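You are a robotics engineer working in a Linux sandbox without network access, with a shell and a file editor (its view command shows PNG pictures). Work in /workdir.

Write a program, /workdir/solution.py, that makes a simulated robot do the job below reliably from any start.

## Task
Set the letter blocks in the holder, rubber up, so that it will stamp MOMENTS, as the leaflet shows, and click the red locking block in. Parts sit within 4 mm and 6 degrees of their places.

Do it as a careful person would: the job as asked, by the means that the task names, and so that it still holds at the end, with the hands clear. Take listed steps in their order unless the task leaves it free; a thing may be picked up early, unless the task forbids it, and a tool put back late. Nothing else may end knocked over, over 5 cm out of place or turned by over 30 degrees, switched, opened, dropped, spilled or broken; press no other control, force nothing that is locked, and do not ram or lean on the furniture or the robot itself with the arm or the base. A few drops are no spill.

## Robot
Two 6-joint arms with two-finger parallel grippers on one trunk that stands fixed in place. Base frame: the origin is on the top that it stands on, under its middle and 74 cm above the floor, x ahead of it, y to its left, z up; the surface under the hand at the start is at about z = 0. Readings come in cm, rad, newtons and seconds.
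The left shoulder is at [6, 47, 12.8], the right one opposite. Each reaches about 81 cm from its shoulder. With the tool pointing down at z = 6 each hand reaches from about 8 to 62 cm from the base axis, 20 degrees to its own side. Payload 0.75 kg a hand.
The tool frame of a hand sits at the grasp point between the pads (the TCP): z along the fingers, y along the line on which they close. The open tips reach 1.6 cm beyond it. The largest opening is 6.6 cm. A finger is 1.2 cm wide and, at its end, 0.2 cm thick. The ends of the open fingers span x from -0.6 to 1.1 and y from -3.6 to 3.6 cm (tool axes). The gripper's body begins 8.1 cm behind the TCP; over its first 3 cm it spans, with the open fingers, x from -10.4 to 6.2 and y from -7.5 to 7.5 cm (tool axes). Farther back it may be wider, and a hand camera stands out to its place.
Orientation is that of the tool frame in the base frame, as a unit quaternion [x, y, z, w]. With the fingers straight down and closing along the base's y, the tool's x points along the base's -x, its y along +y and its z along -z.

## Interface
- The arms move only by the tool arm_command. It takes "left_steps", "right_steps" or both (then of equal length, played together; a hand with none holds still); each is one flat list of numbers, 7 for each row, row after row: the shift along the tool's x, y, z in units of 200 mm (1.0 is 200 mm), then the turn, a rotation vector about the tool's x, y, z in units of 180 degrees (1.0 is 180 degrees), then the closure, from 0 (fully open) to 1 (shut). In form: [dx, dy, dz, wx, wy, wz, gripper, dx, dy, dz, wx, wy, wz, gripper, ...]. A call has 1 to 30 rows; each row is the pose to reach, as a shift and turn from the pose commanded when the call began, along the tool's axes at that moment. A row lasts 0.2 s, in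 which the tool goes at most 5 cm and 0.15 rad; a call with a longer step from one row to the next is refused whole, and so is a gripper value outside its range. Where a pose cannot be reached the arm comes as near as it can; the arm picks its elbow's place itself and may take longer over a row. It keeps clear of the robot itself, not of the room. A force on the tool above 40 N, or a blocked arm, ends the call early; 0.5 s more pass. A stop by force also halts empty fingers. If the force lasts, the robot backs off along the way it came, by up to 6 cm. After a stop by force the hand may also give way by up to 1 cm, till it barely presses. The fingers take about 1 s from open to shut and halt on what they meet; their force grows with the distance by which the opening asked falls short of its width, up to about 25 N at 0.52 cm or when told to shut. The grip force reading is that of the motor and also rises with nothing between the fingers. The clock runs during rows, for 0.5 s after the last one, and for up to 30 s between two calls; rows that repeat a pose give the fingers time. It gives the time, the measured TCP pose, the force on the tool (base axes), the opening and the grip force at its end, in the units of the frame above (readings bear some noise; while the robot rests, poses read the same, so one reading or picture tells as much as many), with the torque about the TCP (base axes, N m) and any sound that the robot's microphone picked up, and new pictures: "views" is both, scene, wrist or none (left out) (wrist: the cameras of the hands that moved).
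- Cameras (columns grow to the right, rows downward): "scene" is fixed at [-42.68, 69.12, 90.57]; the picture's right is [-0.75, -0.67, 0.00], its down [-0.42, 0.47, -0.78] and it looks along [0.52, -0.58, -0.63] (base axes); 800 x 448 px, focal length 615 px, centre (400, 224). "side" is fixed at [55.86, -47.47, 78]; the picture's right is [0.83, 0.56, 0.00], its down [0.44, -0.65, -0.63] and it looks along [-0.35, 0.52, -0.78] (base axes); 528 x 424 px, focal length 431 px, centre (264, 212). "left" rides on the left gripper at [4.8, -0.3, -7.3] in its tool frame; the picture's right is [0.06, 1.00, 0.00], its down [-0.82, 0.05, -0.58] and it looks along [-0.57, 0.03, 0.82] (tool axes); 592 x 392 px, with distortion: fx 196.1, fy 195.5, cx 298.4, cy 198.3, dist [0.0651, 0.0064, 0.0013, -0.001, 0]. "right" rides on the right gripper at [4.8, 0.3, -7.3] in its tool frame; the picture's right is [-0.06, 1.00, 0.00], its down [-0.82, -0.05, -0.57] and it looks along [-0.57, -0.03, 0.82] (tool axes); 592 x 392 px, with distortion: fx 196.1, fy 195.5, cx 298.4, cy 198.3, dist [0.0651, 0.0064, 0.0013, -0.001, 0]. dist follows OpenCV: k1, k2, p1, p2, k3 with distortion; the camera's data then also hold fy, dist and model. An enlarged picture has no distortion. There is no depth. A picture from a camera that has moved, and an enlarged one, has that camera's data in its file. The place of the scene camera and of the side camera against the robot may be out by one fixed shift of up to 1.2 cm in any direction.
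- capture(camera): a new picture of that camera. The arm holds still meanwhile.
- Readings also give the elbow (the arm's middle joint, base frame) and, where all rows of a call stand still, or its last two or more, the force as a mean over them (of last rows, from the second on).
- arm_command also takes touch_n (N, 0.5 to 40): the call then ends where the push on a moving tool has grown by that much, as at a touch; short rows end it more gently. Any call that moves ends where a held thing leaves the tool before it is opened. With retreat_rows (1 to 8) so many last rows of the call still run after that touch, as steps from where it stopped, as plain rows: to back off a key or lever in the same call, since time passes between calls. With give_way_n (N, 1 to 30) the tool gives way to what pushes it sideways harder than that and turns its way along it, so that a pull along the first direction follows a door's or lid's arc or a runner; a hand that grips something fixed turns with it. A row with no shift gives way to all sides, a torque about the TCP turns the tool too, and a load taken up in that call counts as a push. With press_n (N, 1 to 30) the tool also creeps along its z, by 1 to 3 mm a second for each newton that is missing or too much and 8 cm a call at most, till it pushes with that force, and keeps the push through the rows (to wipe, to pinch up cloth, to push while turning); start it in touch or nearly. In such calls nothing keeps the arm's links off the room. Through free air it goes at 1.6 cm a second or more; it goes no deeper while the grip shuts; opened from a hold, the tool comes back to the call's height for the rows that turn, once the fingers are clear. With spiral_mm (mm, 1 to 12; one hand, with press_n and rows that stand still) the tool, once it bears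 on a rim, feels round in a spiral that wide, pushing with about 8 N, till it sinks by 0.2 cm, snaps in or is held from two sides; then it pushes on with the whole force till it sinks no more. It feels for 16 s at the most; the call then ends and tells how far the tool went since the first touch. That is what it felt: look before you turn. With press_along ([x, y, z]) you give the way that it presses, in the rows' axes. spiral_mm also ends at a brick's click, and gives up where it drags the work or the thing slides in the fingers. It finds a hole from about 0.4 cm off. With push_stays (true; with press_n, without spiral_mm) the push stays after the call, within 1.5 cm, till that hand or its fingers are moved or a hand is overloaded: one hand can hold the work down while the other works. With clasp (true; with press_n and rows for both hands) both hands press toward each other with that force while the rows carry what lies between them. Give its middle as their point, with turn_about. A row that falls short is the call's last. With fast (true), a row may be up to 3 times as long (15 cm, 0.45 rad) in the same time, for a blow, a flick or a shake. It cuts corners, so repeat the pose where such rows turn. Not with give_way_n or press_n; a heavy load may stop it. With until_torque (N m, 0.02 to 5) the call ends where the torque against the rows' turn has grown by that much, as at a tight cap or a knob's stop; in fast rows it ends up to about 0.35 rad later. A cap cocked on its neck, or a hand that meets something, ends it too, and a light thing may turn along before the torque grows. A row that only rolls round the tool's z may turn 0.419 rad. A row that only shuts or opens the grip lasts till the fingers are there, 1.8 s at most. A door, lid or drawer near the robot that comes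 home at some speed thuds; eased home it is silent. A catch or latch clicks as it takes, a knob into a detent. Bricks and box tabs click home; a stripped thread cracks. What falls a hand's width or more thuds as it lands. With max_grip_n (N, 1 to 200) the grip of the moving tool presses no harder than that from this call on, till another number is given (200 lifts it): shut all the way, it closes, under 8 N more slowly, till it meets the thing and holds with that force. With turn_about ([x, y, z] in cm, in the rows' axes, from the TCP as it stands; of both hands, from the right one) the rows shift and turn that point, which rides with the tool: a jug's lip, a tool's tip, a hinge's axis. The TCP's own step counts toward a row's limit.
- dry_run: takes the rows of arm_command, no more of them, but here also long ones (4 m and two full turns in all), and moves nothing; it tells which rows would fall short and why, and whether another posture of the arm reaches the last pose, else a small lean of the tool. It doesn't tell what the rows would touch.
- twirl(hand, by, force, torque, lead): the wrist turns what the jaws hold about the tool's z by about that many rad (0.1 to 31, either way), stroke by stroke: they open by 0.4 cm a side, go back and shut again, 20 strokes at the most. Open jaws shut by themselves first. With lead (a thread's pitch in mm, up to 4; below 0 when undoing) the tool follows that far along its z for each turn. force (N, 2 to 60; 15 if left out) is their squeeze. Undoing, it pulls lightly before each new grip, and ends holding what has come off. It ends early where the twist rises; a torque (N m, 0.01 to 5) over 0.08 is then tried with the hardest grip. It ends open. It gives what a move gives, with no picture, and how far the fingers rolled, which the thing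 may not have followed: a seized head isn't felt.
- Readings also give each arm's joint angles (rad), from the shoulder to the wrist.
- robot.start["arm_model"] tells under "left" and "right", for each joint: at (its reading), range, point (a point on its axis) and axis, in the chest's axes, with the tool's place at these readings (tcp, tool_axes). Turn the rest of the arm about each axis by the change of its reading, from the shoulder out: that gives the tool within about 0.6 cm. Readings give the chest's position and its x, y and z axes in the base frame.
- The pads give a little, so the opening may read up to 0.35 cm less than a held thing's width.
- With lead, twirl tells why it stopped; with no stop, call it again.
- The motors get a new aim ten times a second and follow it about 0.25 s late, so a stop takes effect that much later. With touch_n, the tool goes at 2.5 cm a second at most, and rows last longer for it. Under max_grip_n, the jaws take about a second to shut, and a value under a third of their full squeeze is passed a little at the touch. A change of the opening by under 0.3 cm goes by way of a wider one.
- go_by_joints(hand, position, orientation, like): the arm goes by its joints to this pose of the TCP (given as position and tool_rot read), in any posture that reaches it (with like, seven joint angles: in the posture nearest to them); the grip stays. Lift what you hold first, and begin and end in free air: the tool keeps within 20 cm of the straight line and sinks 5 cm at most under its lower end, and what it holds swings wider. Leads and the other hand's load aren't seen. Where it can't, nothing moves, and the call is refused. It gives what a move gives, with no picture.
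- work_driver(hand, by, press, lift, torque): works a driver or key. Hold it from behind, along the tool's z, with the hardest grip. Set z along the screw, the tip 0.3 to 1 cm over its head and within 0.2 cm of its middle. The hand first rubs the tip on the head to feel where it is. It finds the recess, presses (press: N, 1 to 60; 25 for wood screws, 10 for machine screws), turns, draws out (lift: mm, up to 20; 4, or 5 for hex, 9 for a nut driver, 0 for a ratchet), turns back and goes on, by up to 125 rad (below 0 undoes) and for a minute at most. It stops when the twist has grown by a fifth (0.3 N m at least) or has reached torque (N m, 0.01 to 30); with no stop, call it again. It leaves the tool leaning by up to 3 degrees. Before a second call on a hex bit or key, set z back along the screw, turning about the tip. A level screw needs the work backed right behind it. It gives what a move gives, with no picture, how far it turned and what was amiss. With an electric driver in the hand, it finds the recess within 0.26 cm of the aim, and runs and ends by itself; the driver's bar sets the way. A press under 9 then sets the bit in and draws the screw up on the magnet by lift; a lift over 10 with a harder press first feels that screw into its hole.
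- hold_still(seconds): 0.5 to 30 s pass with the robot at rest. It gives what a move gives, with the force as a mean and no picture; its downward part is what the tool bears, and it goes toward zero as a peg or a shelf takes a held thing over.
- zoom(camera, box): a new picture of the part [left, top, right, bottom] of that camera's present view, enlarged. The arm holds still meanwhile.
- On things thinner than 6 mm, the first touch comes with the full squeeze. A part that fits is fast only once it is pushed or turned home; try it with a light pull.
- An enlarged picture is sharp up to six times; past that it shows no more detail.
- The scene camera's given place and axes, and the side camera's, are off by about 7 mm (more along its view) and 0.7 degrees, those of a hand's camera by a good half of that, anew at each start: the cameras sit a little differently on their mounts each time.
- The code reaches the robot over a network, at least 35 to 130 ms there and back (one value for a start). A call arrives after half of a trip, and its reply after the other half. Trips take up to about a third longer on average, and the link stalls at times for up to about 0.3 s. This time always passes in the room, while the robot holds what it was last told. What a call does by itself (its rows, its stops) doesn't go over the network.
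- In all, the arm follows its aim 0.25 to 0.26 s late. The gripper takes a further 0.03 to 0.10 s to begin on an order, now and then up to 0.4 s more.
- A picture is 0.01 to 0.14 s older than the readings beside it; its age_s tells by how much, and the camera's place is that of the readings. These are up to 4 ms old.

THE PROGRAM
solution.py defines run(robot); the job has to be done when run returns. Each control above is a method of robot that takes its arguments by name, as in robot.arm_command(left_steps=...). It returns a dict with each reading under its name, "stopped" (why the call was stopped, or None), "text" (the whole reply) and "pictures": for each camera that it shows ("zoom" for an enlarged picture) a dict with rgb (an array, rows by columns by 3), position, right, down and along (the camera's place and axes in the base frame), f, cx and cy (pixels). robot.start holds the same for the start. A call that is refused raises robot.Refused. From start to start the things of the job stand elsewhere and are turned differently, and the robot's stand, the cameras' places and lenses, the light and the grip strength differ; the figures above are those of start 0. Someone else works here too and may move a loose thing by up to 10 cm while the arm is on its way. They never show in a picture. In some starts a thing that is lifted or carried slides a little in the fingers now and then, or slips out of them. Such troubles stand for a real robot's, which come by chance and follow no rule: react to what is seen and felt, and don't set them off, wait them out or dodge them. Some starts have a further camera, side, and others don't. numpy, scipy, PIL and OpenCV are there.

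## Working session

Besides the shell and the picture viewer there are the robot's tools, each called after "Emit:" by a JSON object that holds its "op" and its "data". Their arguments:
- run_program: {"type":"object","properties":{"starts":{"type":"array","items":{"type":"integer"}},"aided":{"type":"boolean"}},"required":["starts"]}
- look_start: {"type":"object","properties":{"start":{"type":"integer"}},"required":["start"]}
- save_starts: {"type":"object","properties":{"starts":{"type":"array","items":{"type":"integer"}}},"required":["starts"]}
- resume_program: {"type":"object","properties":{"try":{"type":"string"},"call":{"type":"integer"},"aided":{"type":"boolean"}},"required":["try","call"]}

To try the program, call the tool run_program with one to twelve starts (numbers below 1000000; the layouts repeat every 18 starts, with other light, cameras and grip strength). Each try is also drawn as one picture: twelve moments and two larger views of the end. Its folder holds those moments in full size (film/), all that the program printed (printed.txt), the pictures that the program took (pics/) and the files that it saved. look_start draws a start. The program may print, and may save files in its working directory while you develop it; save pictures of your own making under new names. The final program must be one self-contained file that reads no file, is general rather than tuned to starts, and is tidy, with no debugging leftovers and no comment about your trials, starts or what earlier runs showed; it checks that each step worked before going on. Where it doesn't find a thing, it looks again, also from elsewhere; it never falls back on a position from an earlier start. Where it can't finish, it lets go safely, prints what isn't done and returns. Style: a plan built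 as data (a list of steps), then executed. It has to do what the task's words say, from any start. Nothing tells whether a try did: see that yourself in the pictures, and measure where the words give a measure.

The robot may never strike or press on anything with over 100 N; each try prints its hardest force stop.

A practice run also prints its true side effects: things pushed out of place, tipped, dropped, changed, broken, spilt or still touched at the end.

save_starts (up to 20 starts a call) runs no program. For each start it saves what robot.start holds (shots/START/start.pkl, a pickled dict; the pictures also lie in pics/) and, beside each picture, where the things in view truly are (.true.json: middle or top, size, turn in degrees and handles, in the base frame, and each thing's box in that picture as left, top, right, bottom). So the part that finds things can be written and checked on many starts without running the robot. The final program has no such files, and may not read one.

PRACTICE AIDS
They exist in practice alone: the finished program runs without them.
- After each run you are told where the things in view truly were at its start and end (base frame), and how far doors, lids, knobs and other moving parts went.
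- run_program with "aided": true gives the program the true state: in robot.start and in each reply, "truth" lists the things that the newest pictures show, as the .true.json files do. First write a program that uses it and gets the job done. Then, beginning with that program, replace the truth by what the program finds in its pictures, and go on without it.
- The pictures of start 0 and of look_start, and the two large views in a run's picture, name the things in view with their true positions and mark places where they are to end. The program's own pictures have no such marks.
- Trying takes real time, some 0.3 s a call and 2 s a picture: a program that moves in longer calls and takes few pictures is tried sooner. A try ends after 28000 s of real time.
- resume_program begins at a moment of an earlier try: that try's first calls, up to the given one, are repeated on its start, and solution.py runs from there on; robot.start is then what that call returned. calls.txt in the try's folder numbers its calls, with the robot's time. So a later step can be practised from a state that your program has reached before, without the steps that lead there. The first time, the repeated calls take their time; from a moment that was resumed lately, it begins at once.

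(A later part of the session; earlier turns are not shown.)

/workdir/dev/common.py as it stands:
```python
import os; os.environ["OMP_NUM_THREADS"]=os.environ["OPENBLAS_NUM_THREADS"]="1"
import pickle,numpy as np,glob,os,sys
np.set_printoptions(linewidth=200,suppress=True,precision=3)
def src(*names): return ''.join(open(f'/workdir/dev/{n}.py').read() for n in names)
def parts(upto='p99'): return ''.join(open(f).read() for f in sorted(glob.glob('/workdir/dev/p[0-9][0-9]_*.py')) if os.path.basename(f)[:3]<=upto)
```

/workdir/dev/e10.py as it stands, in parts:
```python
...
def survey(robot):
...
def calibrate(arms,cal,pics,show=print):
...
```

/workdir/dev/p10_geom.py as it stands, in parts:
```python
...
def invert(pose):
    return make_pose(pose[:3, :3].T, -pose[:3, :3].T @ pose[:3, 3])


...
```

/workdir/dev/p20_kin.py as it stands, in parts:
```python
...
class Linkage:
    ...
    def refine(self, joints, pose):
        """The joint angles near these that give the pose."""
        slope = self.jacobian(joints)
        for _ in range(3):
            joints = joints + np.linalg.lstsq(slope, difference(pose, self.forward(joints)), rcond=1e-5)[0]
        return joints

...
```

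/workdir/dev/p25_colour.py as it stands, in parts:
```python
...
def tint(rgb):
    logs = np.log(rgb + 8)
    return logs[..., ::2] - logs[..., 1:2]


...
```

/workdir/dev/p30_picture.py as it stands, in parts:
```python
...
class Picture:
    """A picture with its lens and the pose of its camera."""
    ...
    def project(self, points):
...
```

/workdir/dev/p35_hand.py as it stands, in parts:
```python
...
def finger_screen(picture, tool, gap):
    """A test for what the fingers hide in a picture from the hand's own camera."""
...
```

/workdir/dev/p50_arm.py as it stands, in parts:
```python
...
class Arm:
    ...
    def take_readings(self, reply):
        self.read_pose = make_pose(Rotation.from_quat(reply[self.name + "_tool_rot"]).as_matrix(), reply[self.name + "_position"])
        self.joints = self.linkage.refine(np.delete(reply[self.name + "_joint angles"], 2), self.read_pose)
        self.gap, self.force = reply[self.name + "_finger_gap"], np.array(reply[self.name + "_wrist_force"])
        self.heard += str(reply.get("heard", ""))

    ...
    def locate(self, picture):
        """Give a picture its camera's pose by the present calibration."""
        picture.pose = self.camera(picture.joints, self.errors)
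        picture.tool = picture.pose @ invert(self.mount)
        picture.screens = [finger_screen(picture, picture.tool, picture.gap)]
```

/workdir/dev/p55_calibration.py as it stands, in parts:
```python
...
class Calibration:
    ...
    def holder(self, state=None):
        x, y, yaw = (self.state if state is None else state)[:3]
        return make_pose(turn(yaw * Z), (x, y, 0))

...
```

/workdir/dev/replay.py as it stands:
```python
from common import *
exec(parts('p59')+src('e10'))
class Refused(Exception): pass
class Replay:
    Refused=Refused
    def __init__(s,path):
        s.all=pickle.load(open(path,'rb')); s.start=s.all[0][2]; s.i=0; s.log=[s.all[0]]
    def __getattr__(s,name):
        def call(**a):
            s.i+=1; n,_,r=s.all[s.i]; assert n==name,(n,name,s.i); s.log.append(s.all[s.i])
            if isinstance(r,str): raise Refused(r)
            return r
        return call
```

View /tmp/a.png

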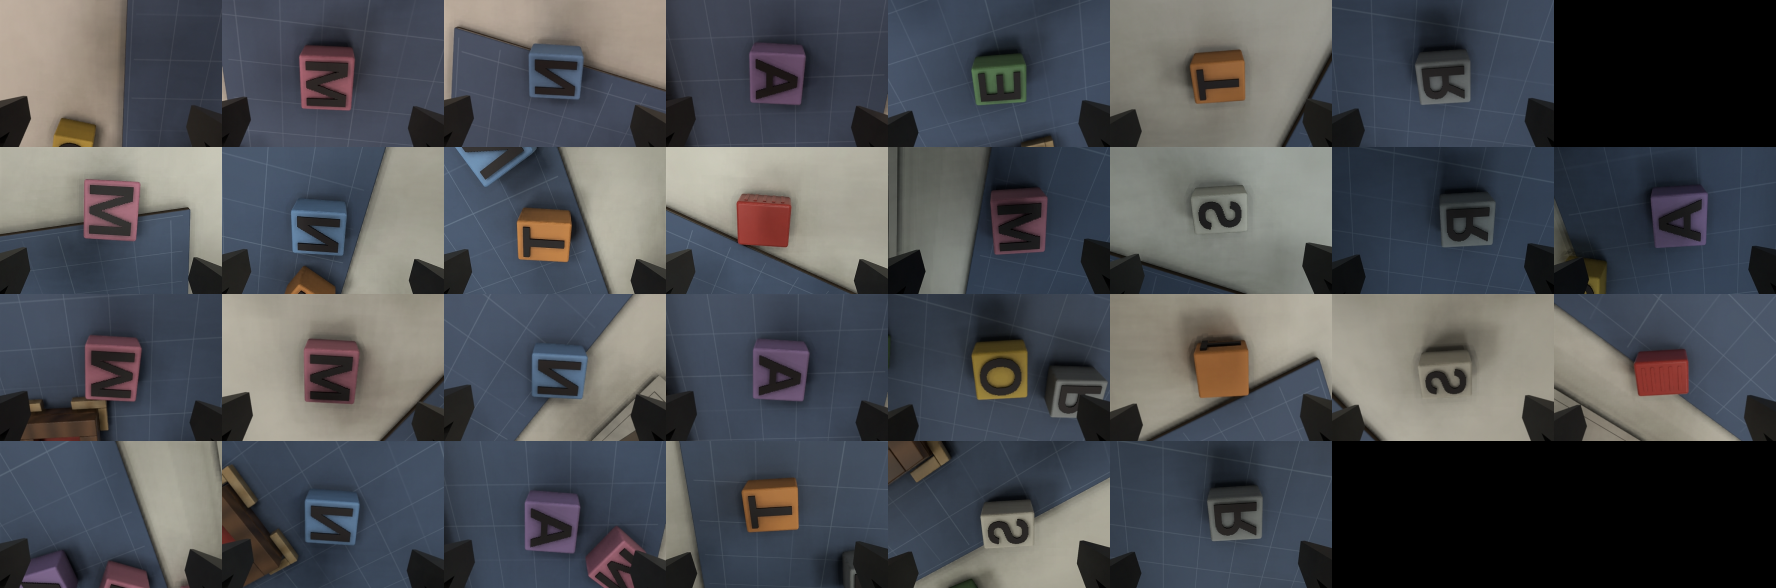

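View /tmp/b.png

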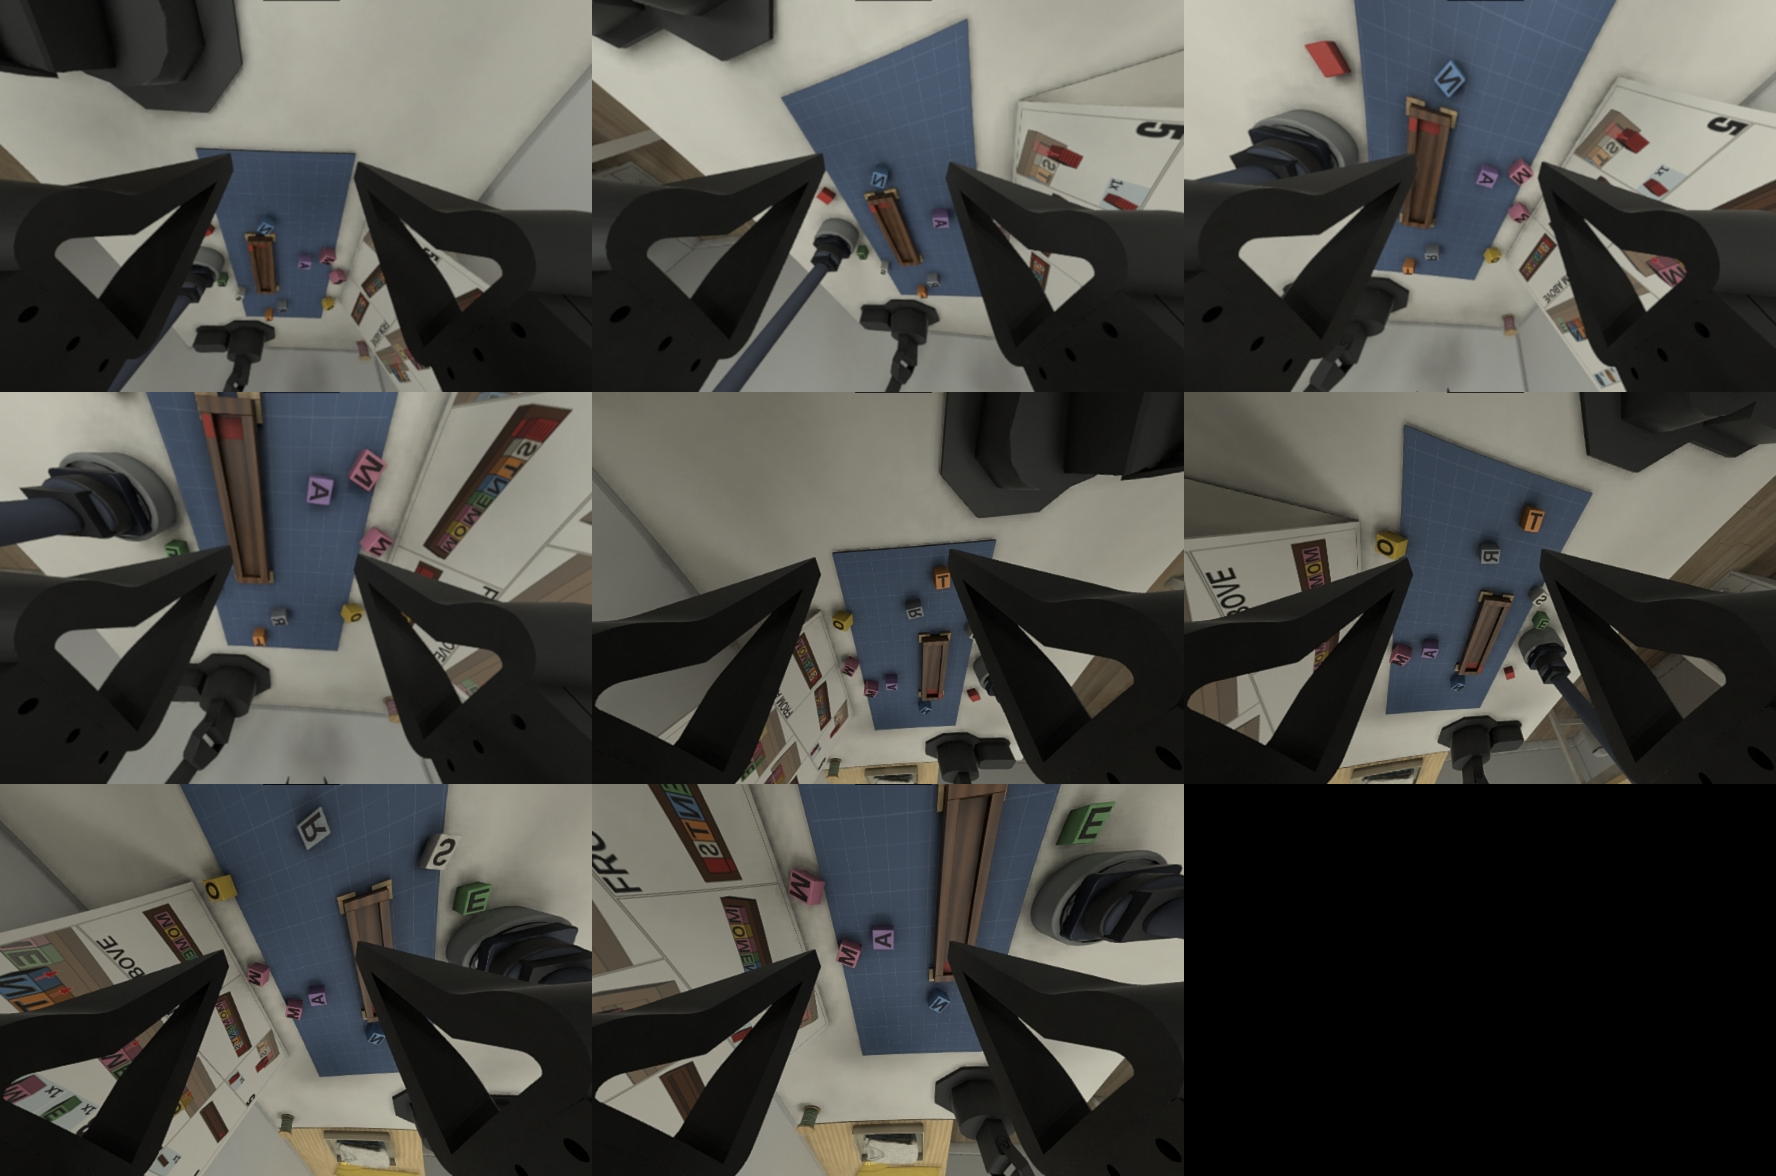

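```bash
cd /workdir/dev; cat > t_prep.py <<'E'
# replays the survey of probe runs and stores located pictures + truth
from replay import *
out={}
for s in (1,4,13,15):
    r=Replay(f'/workdir/runs/013_start{s}/log.pkl')
    arms,cal,pics,park=survey(r); calibrate(arms,cal,pics,show=lambda *a:0)
    zs=[]
    for i,(n,a,rep) in enumerate(r.all):
        if isinstance(rep,dict) and 'left_position' in rep:
            for arm in arms: arm.take_readings(rep)
        if n=='zoom':
            arm=[x for x in arms if x.name==a['camera']][0]
            p=Picture(rep['pictures']['zoom'],arm.balance); p.arm,p.gap=arm,arm.gap
            p.joints=arm.linkage.refine(arm.joints,p.given@invert(arm.given_mount)); arm.locate(p); p.truth=rep['truth']; zs.append(p)
    caps=[rep for n,a,rep in r.all if n=='capture']
    for p,rep in zip(pics,caps): p.truth=rep['truth']
    def strip(p): return {k:v for k,v in p.__dict__.items() if k not in('arm','screens')}
    out[s]=dict(holder=cal.holder(),survey=[strip(p) for p in pics],zooms=[strip(p) for p in zs])
pickle.dump(out,open('det.pkl','wb'))
E
python t_prep.py; cat > t_tint.py <<'E'
from common import *
exec(parts('p59'))
NAMES={'pink':'M','yellow':'O','green':'E','blue':'N','orange':'T','white':'S','purple':'A','grey':'R','red':'red'}
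def load(d):
    p=Picture.__new__(Picture); p.__dict__.update(d); p.screens=[finger_screen(p,p.tool,p.gap)]; return p
D=pickle.load(open('det.pkl','rb'))
if __name__=='__main__':
  res=[]
  for s,d in D.items():
    for z in d['zooms']:
        p=load(z); c=p.rgb[196-45:196+45,296-45:296+45].reshape(-1,3)
        t=min([t for t in p.truth if 'block' in t['name']],key=lambda t:np.linalg.norm(p.project(np.array(t['centre']))-(296,196)))
        v=c.max(1); hi=c[v>np.percentile(v,75)]; lo=c[v<np.percentile(v,20)]
        bg=np.median(p.rgb[:60].reshape(-1,3),0)
        res.append((NAMES[t['name'].split()[0]],s,np.median(hi,0).round(),tint(np.median(hi,0)).round(2),np.median(lo,0).round(),tint(np.median(lo,0)).round(2),bg.round(),tint(bg).round(2)))
  for r in sorted(res,key=lambda r:r[:2]): print(*r)
E
python t_tint.py
```

```text
A 1 [ 85.  70. 104.] [0.17 0.36] [24. 20. 21.] [0.13 0.03] [55. 65. 87.] [-0.15  0.26]
A 4 [ 84.  70. 102.] [0.16 0.34] [24. 23. 25.] [0.02 0.07] [46. 57. 77.] [-0.18  0.27]
A 13 [ 92.  77. 112.] [0.16 0.34] [28. 25. 27.] [0.08 0.07] [57. 67. 91.] [-0.15  0.27]
A 15 [ 94.  78. 114.] [0.17 0.35] [29. 27. 29.] [0.07 0.06] [59. 71. 93.] [-0.16  0.25]
E 1 [ 82. 111.  82.] [-0.27 -0.28] [40. 39. 40.] [0.02 0.03] [59. 71. 93.] [-0.16  0.25]
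M 1 [122.  81.  98.] [0.38 0.18] [39. 37. 38.] [0.05 0.03] [61. 72. 95.] [-0.16  0.25]
M 4 [118.  82.  98.] [0.34 0.16] [39. 38. 40.] [0.03 0.03] [145. 145. 144.] [ 0. -0.]
M 4 [90. 57. 70.] [0.41 0.18] [18. 18. 18.] [0.02 0.03] [54. 66. 86.] [-0.17  0.24]
M 13 [110.  71.  88.] [0.4  0.19] [30. 28. 29.] [0.08 0.05] [55. 66. 88.] [-0.15  0.26]
M 13 [103.  67.  82.] [0.39 0.18] [29. 27. 28.] [0.07 0.04] [144. 143. 144.] [0.01 0.  ]
M 15 [62. 74. 98.] [-0.15  0.26] [57. 69. 91.] [-0.16  0.25] [ 66.  79. 103.] [-0.16  0.24]
N 1 [ 69.  90. 123.] [-0.25  0.29] [30. 27. 28.] [0.09 0.05] [156. 156. 157.] [0. 0.]
N 4 [ 65.  86. 116.] [-0.25  0.28] [28. 26. 27.] [0.06 0.04] [60. 72. 94.] [-0.16  0.25]
N 13 [ 77. 102. 139.] [-0.25  0.29] [35. 33. 35.] [0.05 0.06] [ 68.  81. 107.] [-0.15  0.26]
N 15 [ 78. 103. 138.] [-0.25  0.28] [35. 33. 35.] [0.06 0.04] [56. 67. 89.] [-0.15  0.26]
O 1 [131. 129. 126.] [ 0.01 -0.02] [56. 63. 82.] [-0.11  0.23] [128. 127. 125.] [ 0.01 -0.01]
O 13 [127. 109.  57.] [ 0.14 -0.6 ] [33. 32. 33.] [0.03 0.02] [45. 54. 70.] [-0.15  0.24]
R 1 [86. 89. 95.] [-0.04  0.06] [35. 33. 35.] [0.04 0.05] [50. 60. 81.] [-0.17  0.26]
R 4 [76. 80. 86.] [-0.05  0.07] [26. 25. 28.] [0.02 0.07] [41. 50. 68.] [-0.18  0.26]
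R 13 [85. 88. 94.] [-0.03  0.06] [36. 35. 36.] [0.03 0.03] [43. 50. 66.] [-0.12  0.25]
R 15 [107. 112. 120.] [-0.04  0.07] [40. 38. 41.] [0.04 0.06] [61. 72. 97.] [-0.15  0.27]
S 4 [143. 143. 141.] [ 0.   -0.01] [33. 32. 33.] [0.03 0.04] [153. 154. 154.] [-0.  0.]
S 13 [119. 117. 113.] [ 0.02 -0.03] [33. 31. 31.] [0.05 0.02] [136. 135. 133.] [ 0.01 -0.02]
S 15 [170. 169. 167.] [ 0.01 -0.01] [30. 32. 35.] [-0.04  0.08] [59. 71. 90.] [-0.16  0.22]
T 1 [149. 101.  64.] [ 0.36 -0.41] [35. 33. 35.] [0.04 0.05] [144. 141. 142.] [0.01 0.  ]
T 4 [152. 105.  66.] [ 0.35 -0.42] [34. 38. 48.] [-0.1  0.2] [ 87. 109. 126.] [-0.21  0.14]
T 13 [133.  88.  54.] [ 0.38 -0.45] [112.  72.  41.] [ 0.4  -0.49] [140. 138. 135.] [ 0.01 -0.02]
T 15 [194. 133.  82.] [ 0.36 -0.45] [49. 46. 48.] [0.05 0.04] [ 75.  87. 116.] [-0.14  0.27]
red 4 [111.  46.  44.] [ 0.78 -0.04] [100.  42.  39.] [ 0.76 -0.07] [150. 150. 149.] [ 0.   -0.01]
red 13 [134.  56.  54.] [ 0.8  -0.03] [61. 30. 38.] [0.6  0.19] [ 65.  76. 100.] [-0.14  0.25]
```

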